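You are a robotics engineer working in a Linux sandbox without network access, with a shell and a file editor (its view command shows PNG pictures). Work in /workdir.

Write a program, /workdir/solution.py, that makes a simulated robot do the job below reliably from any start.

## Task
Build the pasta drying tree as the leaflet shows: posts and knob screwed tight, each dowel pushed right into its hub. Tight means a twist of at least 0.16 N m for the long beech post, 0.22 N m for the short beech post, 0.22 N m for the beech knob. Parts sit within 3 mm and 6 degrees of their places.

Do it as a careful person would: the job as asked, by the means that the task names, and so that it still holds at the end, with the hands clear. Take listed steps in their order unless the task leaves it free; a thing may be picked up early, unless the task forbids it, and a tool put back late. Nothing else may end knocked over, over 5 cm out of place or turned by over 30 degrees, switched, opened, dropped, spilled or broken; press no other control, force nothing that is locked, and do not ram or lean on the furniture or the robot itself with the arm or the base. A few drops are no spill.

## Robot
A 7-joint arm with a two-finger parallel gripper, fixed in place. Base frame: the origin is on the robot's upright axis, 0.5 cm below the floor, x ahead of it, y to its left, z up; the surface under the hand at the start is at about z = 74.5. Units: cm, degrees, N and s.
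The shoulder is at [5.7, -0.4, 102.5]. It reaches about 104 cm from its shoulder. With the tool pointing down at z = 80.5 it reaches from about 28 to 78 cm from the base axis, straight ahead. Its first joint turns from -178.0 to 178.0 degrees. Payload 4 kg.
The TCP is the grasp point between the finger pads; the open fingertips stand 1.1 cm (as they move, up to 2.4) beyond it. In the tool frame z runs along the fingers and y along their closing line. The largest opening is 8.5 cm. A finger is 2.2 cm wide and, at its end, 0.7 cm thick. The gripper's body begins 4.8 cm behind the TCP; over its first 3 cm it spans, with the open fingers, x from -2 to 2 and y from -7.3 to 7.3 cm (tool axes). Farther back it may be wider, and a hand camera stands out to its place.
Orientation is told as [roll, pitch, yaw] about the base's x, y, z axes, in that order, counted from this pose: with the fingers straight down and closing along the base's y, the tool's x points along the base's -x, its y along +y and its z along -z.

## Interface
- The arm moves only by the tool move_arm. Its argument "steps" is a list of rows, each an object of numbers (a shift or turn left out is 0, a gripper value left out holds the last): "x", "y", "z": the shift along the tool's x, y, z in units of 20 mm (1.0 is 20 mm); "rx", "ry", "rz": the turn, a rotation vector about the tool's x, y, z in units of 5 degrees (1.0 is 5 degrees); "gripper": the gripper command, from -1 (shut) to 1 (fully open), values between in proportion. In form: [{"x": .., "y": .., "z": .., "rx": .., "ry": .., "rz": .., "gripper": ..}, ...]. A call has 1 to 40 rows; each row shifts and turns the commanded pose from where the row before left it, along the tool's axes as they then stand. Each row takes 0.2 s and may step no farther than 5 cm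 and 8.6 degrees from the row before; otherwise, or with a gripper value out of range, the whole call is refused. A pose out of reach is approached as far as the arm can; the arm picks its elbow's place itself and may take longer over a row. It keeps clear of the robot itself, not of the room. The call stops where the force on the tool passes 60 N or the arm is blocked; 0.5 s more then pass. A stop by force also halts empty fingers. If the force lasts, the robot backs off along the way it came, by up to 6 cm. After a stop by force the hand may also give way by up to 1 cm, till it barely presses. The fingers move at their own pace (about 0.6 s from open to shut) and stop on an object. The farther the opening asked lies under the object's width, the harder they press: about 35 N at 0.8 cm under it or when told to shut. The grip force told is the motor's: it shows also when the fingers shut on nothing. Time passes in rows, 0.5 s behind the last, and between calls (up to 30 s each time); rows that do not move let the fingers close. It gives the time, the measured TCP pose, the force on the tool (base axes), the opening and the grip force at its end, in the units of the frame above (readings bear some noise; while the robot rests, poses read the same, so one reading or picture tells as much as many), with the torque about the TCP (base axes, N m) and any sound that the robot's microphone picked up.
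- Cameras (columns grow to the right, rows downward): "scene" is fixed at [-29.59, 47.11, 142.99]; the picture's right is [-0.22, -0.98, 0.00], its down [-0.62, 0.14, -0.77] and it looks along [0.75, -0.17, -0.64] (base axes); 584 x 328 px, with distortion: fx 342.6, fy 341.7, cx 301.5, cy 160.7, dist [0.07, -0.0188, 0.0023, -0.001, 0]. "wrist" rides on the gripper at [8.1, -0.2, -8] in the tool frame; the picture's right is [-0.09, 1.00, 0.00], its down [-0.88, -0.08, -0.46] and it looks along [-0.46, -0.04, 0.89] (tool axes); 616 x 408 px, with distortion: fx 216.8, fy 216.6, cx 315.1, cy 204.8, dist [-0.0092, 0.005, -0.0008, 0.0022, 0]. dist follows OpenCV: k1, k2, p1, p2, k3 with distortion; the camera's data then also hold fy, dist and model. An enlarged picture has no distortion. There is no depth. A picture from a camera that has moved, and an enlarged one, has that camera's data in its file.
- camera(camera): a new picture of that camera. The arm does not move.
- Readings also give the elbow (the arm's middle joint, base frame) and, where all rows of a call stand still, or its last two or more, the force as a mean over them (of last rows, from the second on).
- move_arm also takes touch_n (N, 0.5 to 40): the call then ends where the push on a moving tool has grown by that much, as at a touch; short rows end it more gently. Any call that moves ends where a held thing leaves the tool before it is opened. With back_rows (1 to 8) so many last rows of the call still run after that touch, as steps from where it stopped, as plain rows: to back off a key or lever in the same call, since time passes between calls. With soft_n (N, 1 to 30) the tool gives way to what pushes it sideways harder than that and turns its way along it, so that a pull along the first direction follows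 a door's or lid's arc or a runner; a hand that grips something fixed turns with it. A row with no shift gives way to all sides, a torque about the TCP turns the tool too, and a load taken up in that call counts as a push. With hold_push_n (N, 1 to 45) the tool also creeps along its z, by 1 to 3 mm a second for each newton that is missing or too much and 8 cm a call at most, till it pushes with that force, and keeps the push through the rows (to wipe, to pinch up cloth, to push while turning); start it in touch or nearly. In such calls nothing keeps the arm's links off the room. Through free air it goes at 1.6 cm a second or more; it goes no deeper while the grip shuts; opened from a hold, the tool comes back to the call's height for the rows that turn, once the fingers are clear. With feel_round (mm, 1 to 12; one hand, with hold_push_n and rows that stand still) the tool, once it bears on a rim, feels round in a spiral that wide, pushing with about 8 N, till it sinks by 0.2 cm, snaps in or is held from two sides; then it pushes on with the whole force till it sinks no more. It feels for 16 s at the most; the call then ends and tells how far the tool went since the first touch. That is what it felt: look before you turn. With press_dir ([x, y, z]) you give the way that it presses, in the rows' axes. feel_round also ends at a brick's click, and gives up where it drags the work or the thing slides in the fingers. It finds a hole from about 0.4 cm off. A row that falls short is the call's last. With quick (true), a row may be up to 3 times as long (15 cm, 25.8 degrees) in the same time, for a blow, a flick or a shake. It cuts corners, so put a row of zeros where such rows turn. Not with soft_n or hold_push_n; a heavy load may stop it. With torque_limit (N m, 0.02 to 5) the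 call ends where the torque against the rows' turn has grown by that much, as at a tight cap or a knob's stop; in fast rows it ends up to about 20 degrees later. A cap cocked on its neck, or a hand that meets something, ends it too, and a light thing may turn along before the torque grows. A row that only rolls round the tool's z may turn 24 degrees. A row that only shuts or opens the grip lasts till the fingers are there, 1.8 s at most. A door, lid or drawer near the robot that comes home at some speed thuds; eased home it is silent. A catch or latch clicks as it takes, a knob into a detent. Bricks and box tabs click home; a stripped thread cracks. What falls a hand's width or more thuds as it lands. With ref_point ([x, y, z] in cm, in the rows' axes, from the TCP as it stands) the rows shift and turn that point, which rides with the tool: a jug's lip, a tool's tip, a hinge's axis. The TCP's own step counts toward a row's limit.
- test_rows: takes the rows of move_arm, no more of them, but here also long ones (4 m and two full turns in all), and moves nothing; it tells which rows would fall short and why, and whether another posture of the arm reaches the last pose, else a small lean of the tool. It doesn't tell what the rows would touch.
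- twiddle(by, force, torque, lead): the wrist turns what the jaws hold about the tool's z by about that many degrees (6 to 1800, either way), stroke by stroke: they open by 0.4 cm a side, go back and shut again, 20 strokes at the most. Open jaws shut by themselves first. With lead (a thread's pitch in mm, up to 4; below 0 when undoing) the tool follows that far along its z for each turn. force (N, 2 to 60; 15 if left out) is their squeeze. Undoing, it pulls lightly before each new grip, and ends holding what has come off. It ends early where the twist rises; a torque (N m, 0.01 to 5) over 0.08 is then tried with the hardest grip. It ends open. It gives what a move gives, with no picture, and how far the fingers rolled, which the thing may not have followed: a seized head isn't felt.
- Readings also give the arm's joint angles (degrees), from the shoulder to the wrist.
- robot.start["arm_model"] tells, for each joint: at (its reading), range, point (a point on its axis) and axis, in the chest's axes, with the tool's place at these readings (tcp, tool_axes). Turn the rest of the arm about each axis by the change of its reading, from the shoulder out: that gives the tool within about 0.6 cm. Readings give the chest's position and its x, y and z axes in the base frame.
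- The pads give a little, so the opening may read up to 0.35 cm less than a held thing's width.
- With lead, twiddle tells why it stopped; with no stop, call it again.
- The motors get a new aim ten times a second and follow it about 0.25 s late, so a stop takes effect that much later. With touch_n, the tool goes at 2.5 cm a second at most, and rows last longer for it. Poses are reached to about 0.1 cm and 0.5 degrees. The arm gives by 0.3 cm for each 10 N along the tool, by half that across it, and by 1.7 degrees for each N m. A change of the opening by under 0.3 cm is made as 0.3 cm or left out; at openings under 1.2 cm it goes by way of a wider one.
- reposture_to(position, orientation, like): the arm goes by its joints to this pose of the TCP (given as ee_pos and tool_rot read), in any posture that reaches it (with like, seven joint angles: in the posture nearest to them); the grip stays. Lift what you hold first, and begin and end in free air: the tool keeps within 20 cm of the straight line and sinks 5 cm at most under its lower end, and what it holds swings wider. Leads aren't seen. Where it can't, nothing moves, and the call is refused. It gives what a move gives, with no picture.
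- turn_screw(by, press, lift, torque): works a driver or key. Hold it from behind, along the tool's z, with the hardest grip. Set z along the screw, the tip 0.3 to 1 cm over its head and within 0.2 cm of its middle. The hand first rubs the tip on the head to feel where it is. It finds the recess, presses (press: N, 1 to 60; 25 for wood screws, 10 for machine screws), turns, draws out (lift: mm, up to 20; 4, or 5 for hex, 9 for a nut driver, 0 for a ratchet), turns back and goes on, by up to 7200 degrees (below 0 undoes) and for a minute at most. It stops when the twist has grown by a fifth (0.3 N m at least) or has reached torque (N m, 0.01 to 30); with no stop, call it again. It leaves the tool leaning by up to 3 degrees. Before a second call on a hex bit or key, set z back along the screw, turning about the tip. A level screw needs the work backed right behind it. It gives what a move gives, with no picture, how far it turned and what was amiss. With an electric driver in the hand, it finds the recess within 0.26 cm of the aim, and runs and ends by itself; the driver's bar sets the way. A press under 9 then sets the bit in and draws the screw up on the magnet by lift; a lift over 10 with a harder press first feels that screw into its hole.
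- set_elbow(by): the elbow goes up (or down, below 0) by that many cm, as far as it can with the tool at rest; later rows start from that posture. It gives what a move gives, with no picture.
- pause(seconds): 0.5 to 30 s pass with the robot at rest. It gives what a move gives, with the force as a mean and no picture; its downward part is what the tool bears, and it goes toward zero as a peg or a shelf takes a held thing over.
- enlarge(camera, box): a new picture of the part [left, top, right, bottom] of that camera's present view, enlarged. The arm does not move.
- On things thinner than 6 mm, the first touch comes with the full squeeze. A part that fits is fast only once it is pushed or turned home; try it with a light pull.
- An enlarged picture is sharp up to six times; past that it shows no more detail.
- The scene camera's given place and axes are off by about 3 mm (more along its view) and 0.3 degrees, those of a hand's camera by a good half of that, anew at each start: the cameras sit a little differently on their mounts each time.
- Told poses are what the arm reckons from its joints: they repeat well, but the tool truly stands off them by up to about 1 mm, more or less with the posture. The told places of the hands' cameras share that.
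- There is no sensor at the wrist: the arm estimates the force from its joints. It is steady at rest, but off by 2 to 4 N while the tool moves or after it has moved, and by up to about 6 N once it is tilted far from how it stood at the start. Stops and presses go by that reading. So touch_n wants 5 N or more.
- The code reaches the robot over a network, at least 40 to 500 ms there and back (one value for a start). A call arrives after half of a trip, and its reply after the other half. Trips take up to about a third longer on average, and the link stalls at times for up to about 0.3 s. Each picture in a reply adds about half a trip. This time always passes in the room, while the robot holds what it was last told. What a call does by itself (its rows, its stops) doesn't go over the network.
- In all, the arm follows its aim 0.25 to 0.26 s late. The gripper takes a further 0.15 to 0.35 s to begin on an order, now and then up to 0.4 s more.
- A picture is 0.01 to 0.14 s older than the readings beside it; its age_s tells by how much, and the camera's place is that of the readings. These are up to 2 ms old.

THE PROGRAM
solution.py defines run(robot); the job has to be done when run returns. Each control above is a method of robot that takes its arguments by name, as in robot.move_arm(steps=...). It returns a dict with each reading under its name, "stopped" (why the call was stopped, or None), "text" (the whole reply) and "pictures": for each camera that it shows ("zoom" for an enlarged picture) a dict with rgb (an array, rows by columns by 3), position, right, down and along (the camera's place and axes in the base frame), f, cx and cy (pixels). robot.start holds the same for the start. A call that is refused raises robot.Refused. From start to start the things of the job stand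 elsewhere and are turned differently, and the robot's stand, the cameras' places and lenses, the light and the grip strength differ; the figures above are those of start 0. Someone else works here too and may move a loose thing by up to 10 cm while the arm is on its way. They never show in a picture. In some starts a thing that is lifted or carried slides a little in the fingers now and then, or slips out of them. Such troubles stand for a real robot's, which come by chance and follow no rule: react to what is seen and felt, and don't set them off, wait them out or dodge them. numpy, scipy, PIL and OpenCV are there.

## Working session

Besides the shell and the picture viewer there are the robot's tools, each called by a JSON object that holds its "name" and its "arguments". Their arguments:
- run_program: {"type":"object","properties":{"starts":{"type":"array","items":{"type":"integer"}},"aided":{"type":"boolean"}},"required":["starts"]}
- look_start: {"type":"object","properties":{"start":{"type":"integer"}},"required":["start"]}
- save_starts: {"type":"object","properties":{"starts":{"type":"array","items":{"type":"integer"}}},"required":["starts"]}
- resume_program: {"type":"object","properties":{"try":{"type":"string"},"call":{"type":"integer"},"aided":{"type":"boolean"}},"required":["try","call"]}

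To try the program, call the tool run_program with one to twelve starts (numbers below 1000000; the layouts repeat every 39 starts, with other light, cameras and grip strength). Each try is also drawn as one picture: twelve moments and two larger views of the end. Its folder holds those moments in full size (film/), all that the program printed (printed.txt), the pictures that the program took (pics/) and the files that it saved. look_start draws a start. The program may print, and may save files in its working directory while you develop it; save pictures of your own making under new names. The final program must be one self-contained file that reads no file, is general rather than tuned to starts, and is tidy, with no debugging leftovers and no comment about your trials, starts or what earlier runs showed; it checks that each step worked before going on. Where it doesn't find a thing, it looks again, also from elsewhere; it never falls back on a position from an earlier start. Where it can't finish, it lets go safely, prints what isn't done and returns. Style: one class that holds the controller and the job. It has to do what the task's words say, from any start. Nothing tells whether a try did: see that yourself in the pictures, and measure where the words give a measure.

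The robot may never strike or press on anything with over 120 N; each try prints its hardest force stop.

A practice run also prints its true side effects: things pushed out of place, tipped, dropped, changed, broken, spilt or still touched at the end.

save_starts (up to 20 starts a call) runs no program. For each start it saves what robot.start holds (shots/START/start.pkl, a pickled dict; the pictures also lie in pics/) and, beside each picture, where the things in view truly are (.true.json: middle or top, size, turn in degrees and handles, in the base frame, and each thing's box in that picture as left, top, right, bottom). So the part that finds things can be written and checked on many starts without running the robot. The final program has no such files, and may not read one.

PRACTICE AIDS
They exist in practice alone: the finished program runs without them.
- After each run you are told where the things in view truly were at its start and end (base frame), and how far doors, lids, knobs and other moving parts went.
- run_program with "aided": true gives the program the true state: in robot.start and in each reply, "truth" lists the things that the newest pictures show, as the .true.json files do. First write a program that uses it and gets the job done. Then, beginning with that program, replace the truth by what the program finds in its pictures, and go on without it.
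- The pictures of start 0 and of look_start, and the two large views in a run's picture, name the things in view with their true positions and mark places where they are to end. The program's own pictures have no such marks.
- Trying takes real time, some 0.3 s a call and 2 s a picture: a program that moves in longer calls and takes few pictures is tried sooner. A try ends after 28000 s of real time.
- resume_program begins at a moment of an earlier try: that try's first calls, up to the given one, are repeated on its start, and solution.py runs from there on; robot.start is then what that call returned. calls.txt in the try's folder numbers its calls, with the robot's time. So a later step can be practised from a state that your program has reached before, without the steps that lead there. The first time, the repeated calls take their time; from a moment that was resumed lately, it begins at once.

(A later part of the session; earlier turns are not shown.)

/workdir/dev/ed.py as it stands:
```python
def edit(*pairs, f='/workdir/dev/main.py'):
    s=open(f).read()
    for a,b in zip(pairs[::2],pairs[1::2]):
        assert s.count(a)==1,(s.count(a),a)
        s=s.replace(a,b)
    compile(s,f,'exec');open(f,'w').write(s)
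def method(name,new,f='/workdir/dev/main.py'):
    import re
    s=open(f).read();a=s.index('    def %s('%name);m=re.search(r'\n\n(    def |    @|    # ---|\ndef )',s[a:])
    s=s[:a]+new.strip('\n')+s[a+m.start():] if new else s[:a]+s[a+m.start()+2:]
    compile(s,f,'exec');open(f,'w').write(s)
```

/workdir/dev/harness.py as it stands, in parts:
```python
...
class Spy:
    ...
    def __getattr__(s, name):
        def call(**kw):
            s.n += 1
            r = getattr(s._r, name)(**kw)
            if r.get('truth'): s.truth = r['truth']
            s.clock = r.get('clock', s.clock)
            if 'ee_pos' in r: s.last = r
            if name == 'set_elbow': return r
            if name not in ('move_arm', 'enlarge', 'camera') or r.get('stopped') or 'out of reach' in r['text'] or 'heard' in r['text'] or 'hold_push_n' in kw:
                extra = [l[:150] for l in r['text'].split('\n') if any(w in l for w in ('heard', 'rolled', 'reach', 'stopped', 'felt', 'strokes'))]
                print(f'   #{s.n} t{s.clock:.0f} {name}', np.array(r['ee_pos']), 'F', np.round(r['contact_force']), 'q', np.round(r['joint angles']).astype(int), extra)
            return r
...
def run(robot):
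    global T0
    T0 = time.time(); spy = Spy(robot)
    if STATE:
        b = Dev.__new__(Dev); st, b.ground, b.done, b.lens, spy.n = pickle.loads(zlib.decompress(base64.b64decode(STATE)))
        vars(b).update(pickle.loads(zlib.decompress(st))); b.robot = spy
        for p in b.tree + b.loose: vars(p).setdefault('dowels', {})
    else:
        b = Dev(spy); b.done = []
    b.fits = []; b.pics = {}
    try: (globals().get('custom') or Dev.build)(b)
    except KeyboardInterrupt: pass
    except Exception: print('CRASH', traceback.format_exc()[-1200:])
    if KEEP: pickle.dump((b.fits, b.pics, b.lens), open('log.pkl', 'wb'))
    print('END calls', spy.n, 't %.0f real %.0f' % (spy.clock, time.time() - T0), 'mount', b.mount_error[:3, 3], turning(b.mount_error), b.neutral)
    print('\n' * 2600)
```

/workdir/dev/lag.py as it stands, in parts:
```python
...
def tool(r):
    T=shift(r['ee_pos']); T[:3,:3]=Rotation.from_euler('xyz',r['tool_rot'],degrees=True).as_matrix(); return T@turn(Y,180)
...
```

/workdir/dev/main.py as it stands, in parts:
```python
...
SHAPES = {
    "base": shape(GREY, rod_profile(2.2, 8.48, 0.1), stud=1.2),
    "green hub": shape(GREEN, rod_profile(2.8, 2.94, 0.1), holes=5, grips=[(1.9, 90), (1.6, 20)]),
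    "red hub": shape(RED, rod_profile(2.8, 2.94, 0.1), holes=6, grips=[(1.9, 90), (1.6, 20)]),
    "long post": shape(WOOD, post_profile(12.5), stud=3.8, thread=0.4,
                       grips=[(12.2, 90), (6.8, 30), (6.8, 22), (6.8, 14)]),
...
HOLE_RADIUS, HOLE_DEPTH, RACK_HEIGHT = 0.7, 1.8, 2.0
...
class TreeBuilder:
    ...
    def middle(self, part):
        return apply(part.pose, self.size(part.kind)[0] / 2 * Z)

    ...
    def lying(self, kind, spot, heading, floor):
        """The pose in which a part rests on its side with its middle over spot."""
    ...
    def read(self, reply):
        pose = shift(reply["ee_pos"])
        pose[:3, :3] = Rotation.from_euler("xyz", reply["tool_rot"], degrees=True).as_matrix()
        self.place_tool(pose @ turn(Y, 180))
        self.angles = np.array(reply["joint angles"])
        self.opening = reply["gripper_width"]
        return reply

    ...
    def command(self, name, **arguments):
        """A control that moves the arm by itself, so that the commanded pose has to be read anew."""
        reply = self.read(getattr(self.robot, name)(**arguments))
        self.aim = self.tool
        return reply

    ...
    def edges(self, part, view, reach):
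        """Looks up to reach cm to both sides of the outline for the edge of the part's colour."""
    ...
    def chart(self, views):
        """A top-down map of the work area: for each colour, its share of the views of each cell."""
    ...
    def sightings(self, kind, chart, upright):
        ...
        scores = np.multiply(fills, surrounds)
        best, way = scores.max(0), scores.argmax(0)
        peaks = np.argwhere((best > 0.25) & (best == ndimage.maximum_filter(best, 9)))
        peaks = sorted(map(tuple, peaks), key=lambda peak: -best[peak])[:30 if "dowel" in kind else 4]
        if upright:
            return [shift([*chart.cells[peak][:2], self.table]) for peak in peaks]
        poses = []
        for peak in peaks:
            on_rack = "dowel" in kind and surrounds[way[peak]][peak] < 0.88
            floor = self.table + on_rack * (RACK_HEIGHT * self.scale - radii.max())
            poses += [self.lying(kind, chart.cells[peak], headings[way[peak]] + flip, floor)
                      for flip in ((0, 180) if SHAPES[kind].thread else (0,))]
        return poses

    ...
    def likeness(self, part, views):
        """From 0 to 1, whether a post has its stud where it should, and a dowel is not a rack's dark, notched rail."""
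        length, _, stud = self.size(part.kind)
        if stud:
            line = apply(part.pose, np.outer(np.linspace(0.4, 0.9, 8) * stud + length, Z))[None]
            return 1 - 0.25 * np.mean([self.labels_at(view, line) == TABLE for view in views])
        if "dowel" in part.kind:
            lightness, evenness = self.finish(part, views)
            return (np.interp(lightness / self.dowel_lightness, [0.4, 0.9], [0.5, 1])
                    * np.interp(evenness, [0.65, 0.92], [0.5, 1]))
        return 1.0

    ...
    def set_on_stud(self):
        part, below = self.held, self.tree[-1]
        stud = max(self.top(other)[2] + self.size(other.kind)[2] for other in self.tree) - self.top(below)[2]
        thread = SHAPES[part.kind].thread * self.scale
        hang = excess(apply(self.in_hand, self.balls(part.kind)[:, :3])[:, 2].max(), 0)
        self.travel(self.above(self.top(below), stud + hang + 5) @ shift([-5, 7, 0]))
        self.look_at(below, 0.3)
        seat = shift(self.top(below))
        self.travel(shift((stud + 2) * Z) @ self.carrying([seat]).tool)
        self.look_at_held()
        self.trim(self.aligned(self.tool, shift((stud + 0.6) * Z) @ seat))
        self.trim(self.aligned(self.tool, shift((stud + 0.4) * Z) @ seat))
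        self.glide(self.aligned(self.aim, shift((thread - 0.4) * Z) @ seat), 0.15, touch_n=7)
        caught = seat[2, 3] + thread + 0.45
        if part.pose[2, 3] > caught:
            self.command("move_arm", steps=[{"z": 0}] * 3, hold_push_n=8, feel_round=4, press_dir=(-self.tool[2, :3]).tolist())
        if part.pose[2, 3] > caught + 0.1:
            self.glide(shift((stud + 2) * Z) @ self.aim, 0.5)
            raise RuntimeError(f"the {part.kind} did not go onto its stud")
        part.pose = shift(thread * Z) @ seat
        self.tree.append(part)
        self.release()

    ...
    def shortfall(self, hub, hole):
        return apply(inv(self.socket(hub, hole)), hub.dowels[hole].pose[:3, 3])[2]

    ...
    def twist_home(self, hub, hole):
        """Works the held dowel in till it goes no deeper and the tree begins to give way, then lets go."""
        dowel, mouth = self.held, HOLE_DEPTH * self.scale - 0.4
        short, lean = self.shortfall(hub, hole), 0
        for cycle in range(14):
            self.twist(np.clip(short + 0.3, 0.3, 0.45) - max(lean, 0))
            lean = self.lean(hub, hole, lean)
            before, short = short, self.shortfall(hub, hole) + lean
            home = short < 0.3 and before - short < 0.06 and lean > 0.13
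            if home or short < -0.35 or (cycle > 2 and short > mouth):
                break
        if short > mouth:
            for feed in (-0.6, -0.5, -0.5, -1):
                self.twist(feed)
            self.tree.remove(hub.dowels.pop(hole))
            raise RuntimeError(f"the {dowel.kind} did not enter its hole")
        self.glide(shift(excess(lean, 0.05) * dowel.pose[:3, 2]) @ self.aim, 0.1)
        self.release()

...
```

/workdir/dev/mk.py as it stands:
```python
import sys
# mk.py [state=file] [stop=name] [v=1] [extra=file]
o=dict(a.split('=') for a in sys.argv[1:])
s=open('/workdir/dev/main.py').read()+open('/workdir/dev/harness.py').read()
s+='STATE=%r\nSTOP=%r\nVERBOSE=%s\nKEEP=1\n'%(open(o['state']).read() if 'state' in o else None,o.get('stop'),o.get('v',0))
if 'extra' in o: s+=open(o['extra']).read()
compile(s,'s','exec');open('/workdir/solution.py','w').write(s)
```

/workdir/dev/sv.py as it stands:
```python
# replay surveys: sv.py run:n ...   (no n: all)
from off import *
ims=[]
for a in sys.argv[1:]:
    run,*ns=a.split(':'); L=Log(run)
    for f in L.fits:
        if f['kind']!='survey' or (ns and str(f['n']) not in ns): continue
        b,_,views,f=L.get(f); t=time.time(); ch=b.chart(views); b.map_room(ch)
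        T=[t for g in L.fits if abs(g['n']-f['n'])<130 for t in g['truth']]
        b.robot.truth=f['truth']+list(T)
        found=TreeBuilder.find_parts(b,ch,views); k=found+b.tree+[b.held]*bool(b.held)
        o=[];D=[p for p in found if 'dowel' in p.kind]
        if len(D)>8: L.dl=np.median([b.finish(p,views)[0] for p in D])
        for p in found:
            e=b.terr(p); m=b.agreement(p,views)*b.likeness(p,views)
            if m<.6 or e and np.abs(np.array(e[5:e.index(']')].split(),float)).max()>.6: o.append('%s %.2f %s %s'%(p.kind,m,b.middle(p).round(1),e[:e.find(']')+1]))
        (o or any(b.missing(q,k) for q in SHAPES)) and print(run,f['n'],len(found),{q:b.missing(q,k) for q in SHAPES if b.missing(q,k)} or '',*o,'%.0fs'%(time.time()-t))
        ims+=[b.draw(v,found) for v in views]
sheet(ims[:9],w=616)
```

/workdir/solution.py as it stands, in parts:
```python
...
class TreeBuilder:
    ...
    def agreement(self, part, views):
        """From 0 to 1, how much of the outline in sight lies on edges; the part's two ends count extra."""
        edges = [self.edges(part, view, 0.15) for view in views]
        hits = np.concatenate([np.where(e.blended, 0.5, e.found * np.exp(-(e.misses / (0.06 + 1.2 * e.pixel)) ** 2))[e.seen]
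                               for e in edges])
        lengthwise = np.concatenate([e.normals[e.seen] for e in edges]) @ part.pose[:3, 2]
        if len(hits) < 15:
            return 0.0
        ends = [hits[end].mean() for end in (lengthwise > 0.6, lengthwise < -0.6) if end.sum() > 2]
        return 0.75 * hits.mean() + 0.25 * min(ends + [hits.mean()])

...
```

```bash
cd /workdir/dev && python - <<'E'
from ed import *
edit('''            on_rack = "dowel" in kind and surrounds[way[peak]][peak] < 0.88
            floor = self.table + on_rack * (RACK_HEIGHT * self.scale - radii.max())
            poses += [self.lying(kind, chart.cells[peak], headings[way[peak]] + flip, floor)
                      for flip in ((0, 180) if SHAPES[kind].thread else (0,))]
''','''            floors = [RACK_HEIGHT * self.scale - radii.max()] * ("dowel" in kind)
            if not floors or surrounds[way[peak]][peak] > 0.7:
                floors.append(0)
            poses += [self.lying(kind, chart.cells[peak], headings[way[peak]] + flip, self.table + floor)
                      for flip in ((0, 180) if SHAPES[kind].thread else (0,)) for floor in floors]
''','''            return (np.interp(lightness / self.dowel_lightness, [0.4, 0.9], [0.5, 1])
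                    * np.interp(evenness, [0.65, 0.92], [0.5, 1]))
''','''            edges = [self.edges(part, view, 0.15) for view in views]
            touches_wood = sum(edge.unclear.sum() - 0.05 * edge.seen.sum() for edge in edges) > 0
            raised = self.middle(part)[2] > self.table + 1.1
            return (np.interp(lightness / self.dowel_lightness, [0.4, 0.9], [0.5, 1])
                    * np.interp(evenness, [0.65, 0.92], [0.5, 1]) * (1 if raised == touches_wood else 0.85))
''')
edit('''            if home or short < -0.35 or (cycle > 2 and short > mouth):''','''            if home or short < enough or (cycle > 2 and short > mouth):''',
'''        short, lean = self.shortfall(hub, hole), 0
''','''        short, lean = self.shortfall(hub, hole), 0
        # Held by the very fingertips, a dowel would roll out where the hole gets tight; it is gripped anew there.
        enough = 0.8 if norm(inv(self.in_hand)[:2, 3]) > 1.6 else -0.35
''')
edit('''        caught = seat[2, 3] + thread + 0.45
        if part.pose[2, 3] > caught:
            self.command("move_arm", steps=[{"z": 0}] * 3, hold_push_n=8, feel_round=4, press_dir=(-self.tool[2, :3]).tolist())
        if part.pose[2, 3] > caught + 0.1:
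''','''        caught = seat[2, 3] + (thread + 0.25 if thread else 0.6)
        if thread or part.pose[2, 3] > caught:
            down = (-self.tool[2, :3]).tolist()
            self.command("move_arm", steps=[{"z": 0}] * 3, hold_push_n=8, feel_round=3, press_dir=down)
        if part.pose[2, 3] > caught:
''')
h=open('harness.py').read()
h=h.replace("            return r\n        return call","            if 'feel_round' in kw: print('   FEEL', [l for l in r['text'].split('\\n') if not l.startswith(('ee_', 'tool_', 'joint', 'elbow', 'chest', 'clock', 'gripper', 'moment', 'contact'))])\n            return r\n        return call");open('harness.py','w').write(h)
h=h.replace("b.robot = spy\n","b.robot = spy; vars(b).setdefault('dowel_lightness', 1.)\n");open('harness.py','w').write(h)
E
(python sv.py 026_start{7,12,1,18,2} > /tmp/a.txt &  python sv.py 026_start{23,30} 025_start12 025_start3:31:562 025_start1:29:367;  wait; cat /tmp/a.txt) 2>&1 | sed 's/  */ /g; s/^02._start//'; cd ..; ls runs/026_start2/*.b64; python dev/mk.py state=runs/026_start2/state_stack_greenhub_106.b64 stop=stack_knob
```

```text
23 429 6 long dowel 0.68 [ 43.9 -57.9 75.5] ERR [ 0.23 -0.48 -1.17] 4s
23 499 5 long dowel 0.80 [38.8 39.2 76.8] ERR [ 0.08 -1.41 1.41] 4s
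23 635 1 long dowel 0.51 [ 22.6 -87.1 76.8] ERR [-21.12 -29.7 0.11] 4s
23 671 1 long dowel 0.50 [ 21.6 -87.1 76.8] ERR [-22.1 -29.66 0.11] 4s
23 680 1 long dowel 0.80 [38.9 39.3 76.8] ERR [ 0.15 -1.26 1.41] 5s
23 695 1 long dowel 0.82 [39.2 39.2 76.8] ERR [ 0.5 -1.36 1.41] 5s
23 710 1 long dowel 0.74 [38.8 39.1 76.8] ERR [ 0.11 -1.47 1.4 ] 4s
23 726 1 long dowel 0.79 [38.9 39.3 76.8] ERR [ 0.17 -1.28 1.41] 4s
30 543 5 long dowel 0.64 [18. 52.6 74.8] ERR [ 0.24 -0.05 1.21] 4s
12 47 16 short post 0.81 [49. 14.4 75.2] ERR [ 3.87 -1.19 0.15] 8s
12 326 8 short dowel 0.62 [77.7 17.8 75.4] ERR [14.73 14.78 1.45] short dowel 0.58 [ 89.1 -33.5 75.3] ERR [ 26.09 -36.51 1.45] long dowel 0.54 [ 8.3 95.5 75.3] ERR [-66.65 78.2 0.05] 5s
2 194 14 short post 0.69 [27.7 58.6 76.1] ERR [-18.51 -0.69 -0.32] long dowel 0.60 [78.8 7.4 76.9] ERR [0.04 0.07 0.06] 7s
2 201 14 short post 0.60 [74.5 2.7 76.1] ERR [ 29.86 -18.12 -22.43] 7s
runs/026_start2/state_get_bearings_42.b64
runs/026_start2/state_place_base_53.b64
runs/026_start2/state_stack_greenhub_106.b64
runs/026_start2/state_stack_longpost_86.b64
runs/026_start2/state_withdraw_204.b64
```

{"name": "resume_program", "arguments": {"try": "026_start2", "call": 106, "aided": true}}

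```text
start 2: the program ran to its end; ended at 885 s after 121 calls; force stops 0; side effects: none; picture: runs/027_start2/film.png
truly, at the start (base frame, cm): marble base middle [52.2, 33.9, 76.5], turned -65.0 degrees; green hub middle [61.2, 23.7, 76.2], turned -149.0 degrees; short dowel middle [23.6, 60.3, 76.8], turned -76.0 degrees; short dowel middle [24.3, 57.5, 76.8], turned -76.0 degrees; short dowel middle [25.0, 54.8, 76.8], turned -76.0 degrees; short dowel middle [25.7, 51.7, 76.8], turned -76.0 degrees; short dowel middle [26.4, 49.0, 76.8], turned -76.0 degrees; red hub middle [55.4, 14.6, 76.2], turned -87.0 degrees; long dowel middle [75.9, 15.7, 76.8], turned -71.0 degrees; long dowel middle [76.8, 12.9, 76.8], turned -71.0 degrees; long dowel middle [77.8, 10.1, 76.8], turned -71.0 degrees; long dowel middle [78.8, 7.3, 76.8], turned -71.0 degrees; long dowel middle [79.8, 4.5, 76.8], turned -71.0 degrees; long dowel middle [80.8, 1.7, 76.8], turned -71.0 degrees; long beech post middle [65.5, 42.9, 76.6], turned -46.0 degrees; short beech post middle [46.7, 57.6, 76.6], turned 172.0 degrees
truly, at the end (base frame, cm): marble base middle [42.2, 30.2, 76.5], turned -77.0 degrees; green hub middle [42.2, 30.2, 89.9], turned -144.0 degrees; short dowel middle [23.6, 60.3, 76.8], turned -76.0 degrees; short dowel middle [24.3, 57.5, 76.8], turned -76.0 degrees; short dowel middle [25.0, 54.8, 76.8], turned -76.0 degrees; short dowel middle [25.7, 51.7, 76.8], turned -76.0 degrees; short dowel middle [26.4, 49.0, 76.8], turned -76.0 degrees; red hub middle [42.2, 30.2, 99.4], turned -74.0 degrees; long dowel middle [75.9, 15.7, 76.8], turned -71.0 degrees; long dowel middle [76.8, 12.9, 76.8], turned -71.0 degrees; long dowel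 middle [77.8, 10.1, 76.8], turned -71.0 degrees; long dowel middle [78.8, 7.3, 76.8], turned -71.0 degrees; long dowel middle [79.8, 4.5, 76.8], turned -71.0 degrees; long dowel middle [80.8, 1.7, 76.8], turned -71.0 degrees; long beech post middle [42.2, 30.2, 84.5], turned 114.0 degrees; short beech post middle [42.2, 30.2, 96.4], turned 60.0 degrees
```

```bash
cd /workdir && python dev/sm.py -a 027_start2; grep -B2 -A1 FEEL runs/027_start2/printed.txt | sed 's/  */ /g' | cut -c1-420; cd dev; python sv.py 026_start23:680 026_start30:543 >/dev/null; python - <<'E'
import cv2
i=cv2.imread('../view/a.png');cv2.imwrite('../view/a.png',cv2.resize(i,None,fx=.8,fy=.8,interpolation=cv2.INTER_AREA))
E
```

```text
-- 027_start2
shortpost@106 g1/.34 {#114 stopped in row 7: the held thing lef} **short post slipped out of fingers.@114 <14> g1/.34 {#131 stopped in row 7: the held thing lef} **short post slipped out of fingers.@131 <14> g1/.34 [.04 -.14 -.28] r900 r11! r1!
redhub@173 g0/.13 [.02 -.03 .2 ]
knob@193 g0/.08 [.03 -.15 -.04] r890 r720 r429! r2! END calls 227 t 884 real 525 
gaps
 #155 t440 move_arm [43.2 29.48 96.6 ] F [7. 2. 2.] q [ -6 53 -32 76 -28 86 123] ["stopped in row 9: the force on the tool changed by as much as was asked; the commanded pose now lies on the row's line, as far along as the tool got"]
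 #156 t456 move_arm [43.2 29.22 95.92] F [5. 2. 2.] q [ -7 54 -33 78 -28 84 124] ['stopped in row 3: it sank and bears again, or is held from two sides; the commanded pose is now the measured one']
 FEEL ['mean force: [6.18, 1.77, 9.07]', 'the tool went since the first touch: [0.02, -0.25, -0.65]', 'stopped in row 3: it sank and bears again, or is held from two sides; the commanded pose is now the measured one']
 #156 t456 SET short post [ 0.04 -0.14 -0.28] F [5.3, 2.2, 2.0]
--
 #208 t650 move_arm [ 42.42 30.17 104.21] F [ 2. -0. 3.] q [40 23 1 79 0 78 1] ["stopped in row 7: the force on the tool changed by as much as was asked; the commanded pose now lies on the row's line, as far along as the tool got"]
 #209 t667 move_arm [ 42.53 30.04 104.22] F [-0. 2. 7.] q [39 22 0 79 0 78 1] []
 FEEL ['mean force: [0.84, -1.58, 8.25]', 'the tool went since the first touch: [0.07, -0.13, 0.02]']
 #209 t667 SET knob [ 0.03 -0.15 -0.04] F [-0.5, 2.3, 7.2]
```

View /workdir/view/a.png

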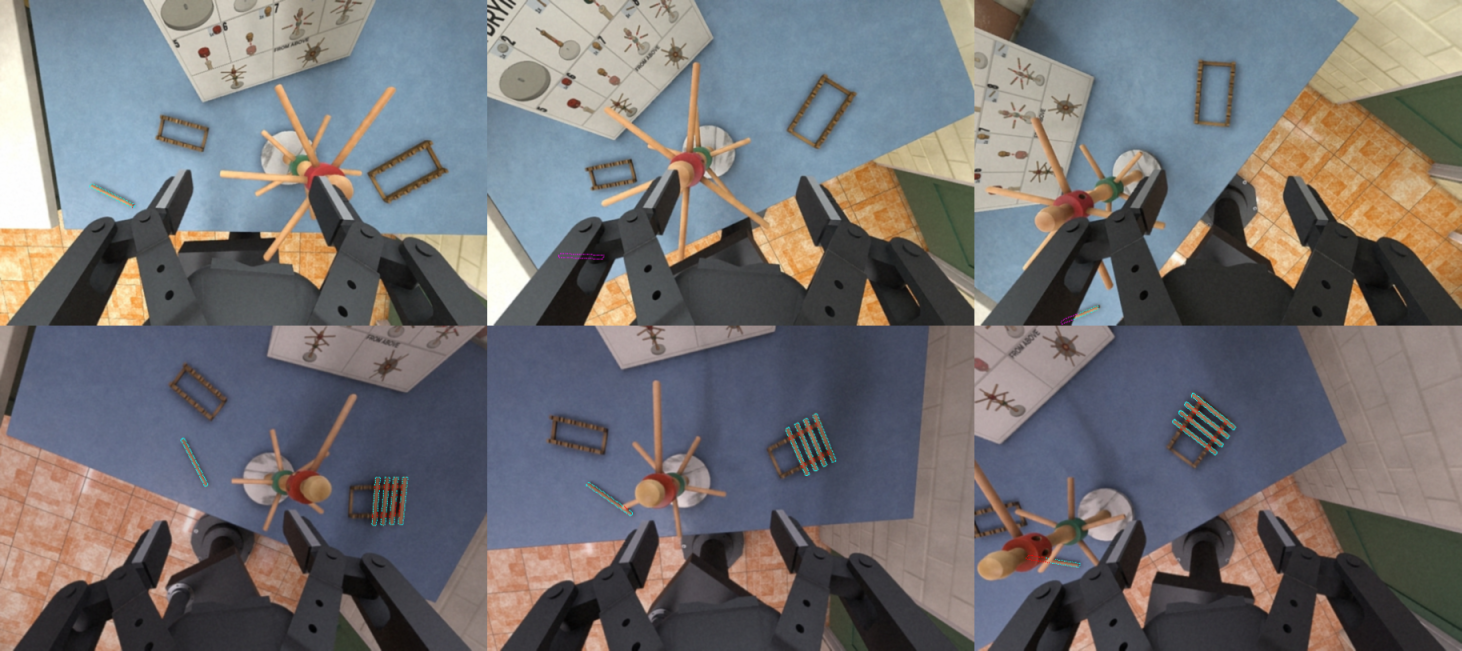

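```bash
cd /workdir && ls && ls dev runs | head -100 && wc -l dev/main.py
```

```text
dev
pics
runs
shots
solution.py
start0
view
dev:
c1.py
cmp.py
col.py
col2.py
e1.py
e2.py
e3.py
e4.py
e5.py
e6.py
e7.py
e8.py
e9.py
ed.py
geo1.py
geo2.py
hand.py
harness.py
held.py
lag.py
lg.sh
lib0.py
libB.py
main.py
main_026.py
main_v0.py
mk.py
off.py
out.sh
ov.py
p1.py
p2.py
p3.py
palm.py
plan_view.py
rect.py
rg.sh
sheet.py
sm.py
stats.py
stats2.py
sv.py
t1.py
t10.py
t11.py
t2.py
t3.py
t4.py
t5.py
t6.py
t7.py
t8.py
t9.py
tile.py

runs:
002_start1
004_start5
005_start5
006_start5
007_start5
008_start5
009_start5
010_start5
011_start5
012_start5
013_start5
014_start5
015_start5
016_start5
018_start0
019_start1
019_start12
019_start14
019_start18
019_start2
019_start24
019_start3
019_start30
019_start33
019_start4
019_start47
019_start7
020_start5
021_start0
021_start24
021_start3
021_start4
022_start24
022_start3
022_start30
022_start4
023_start24
024_start24
025_start1
025_start12
025_start3
025_start7
026_start1
1244 dev/main.py
```

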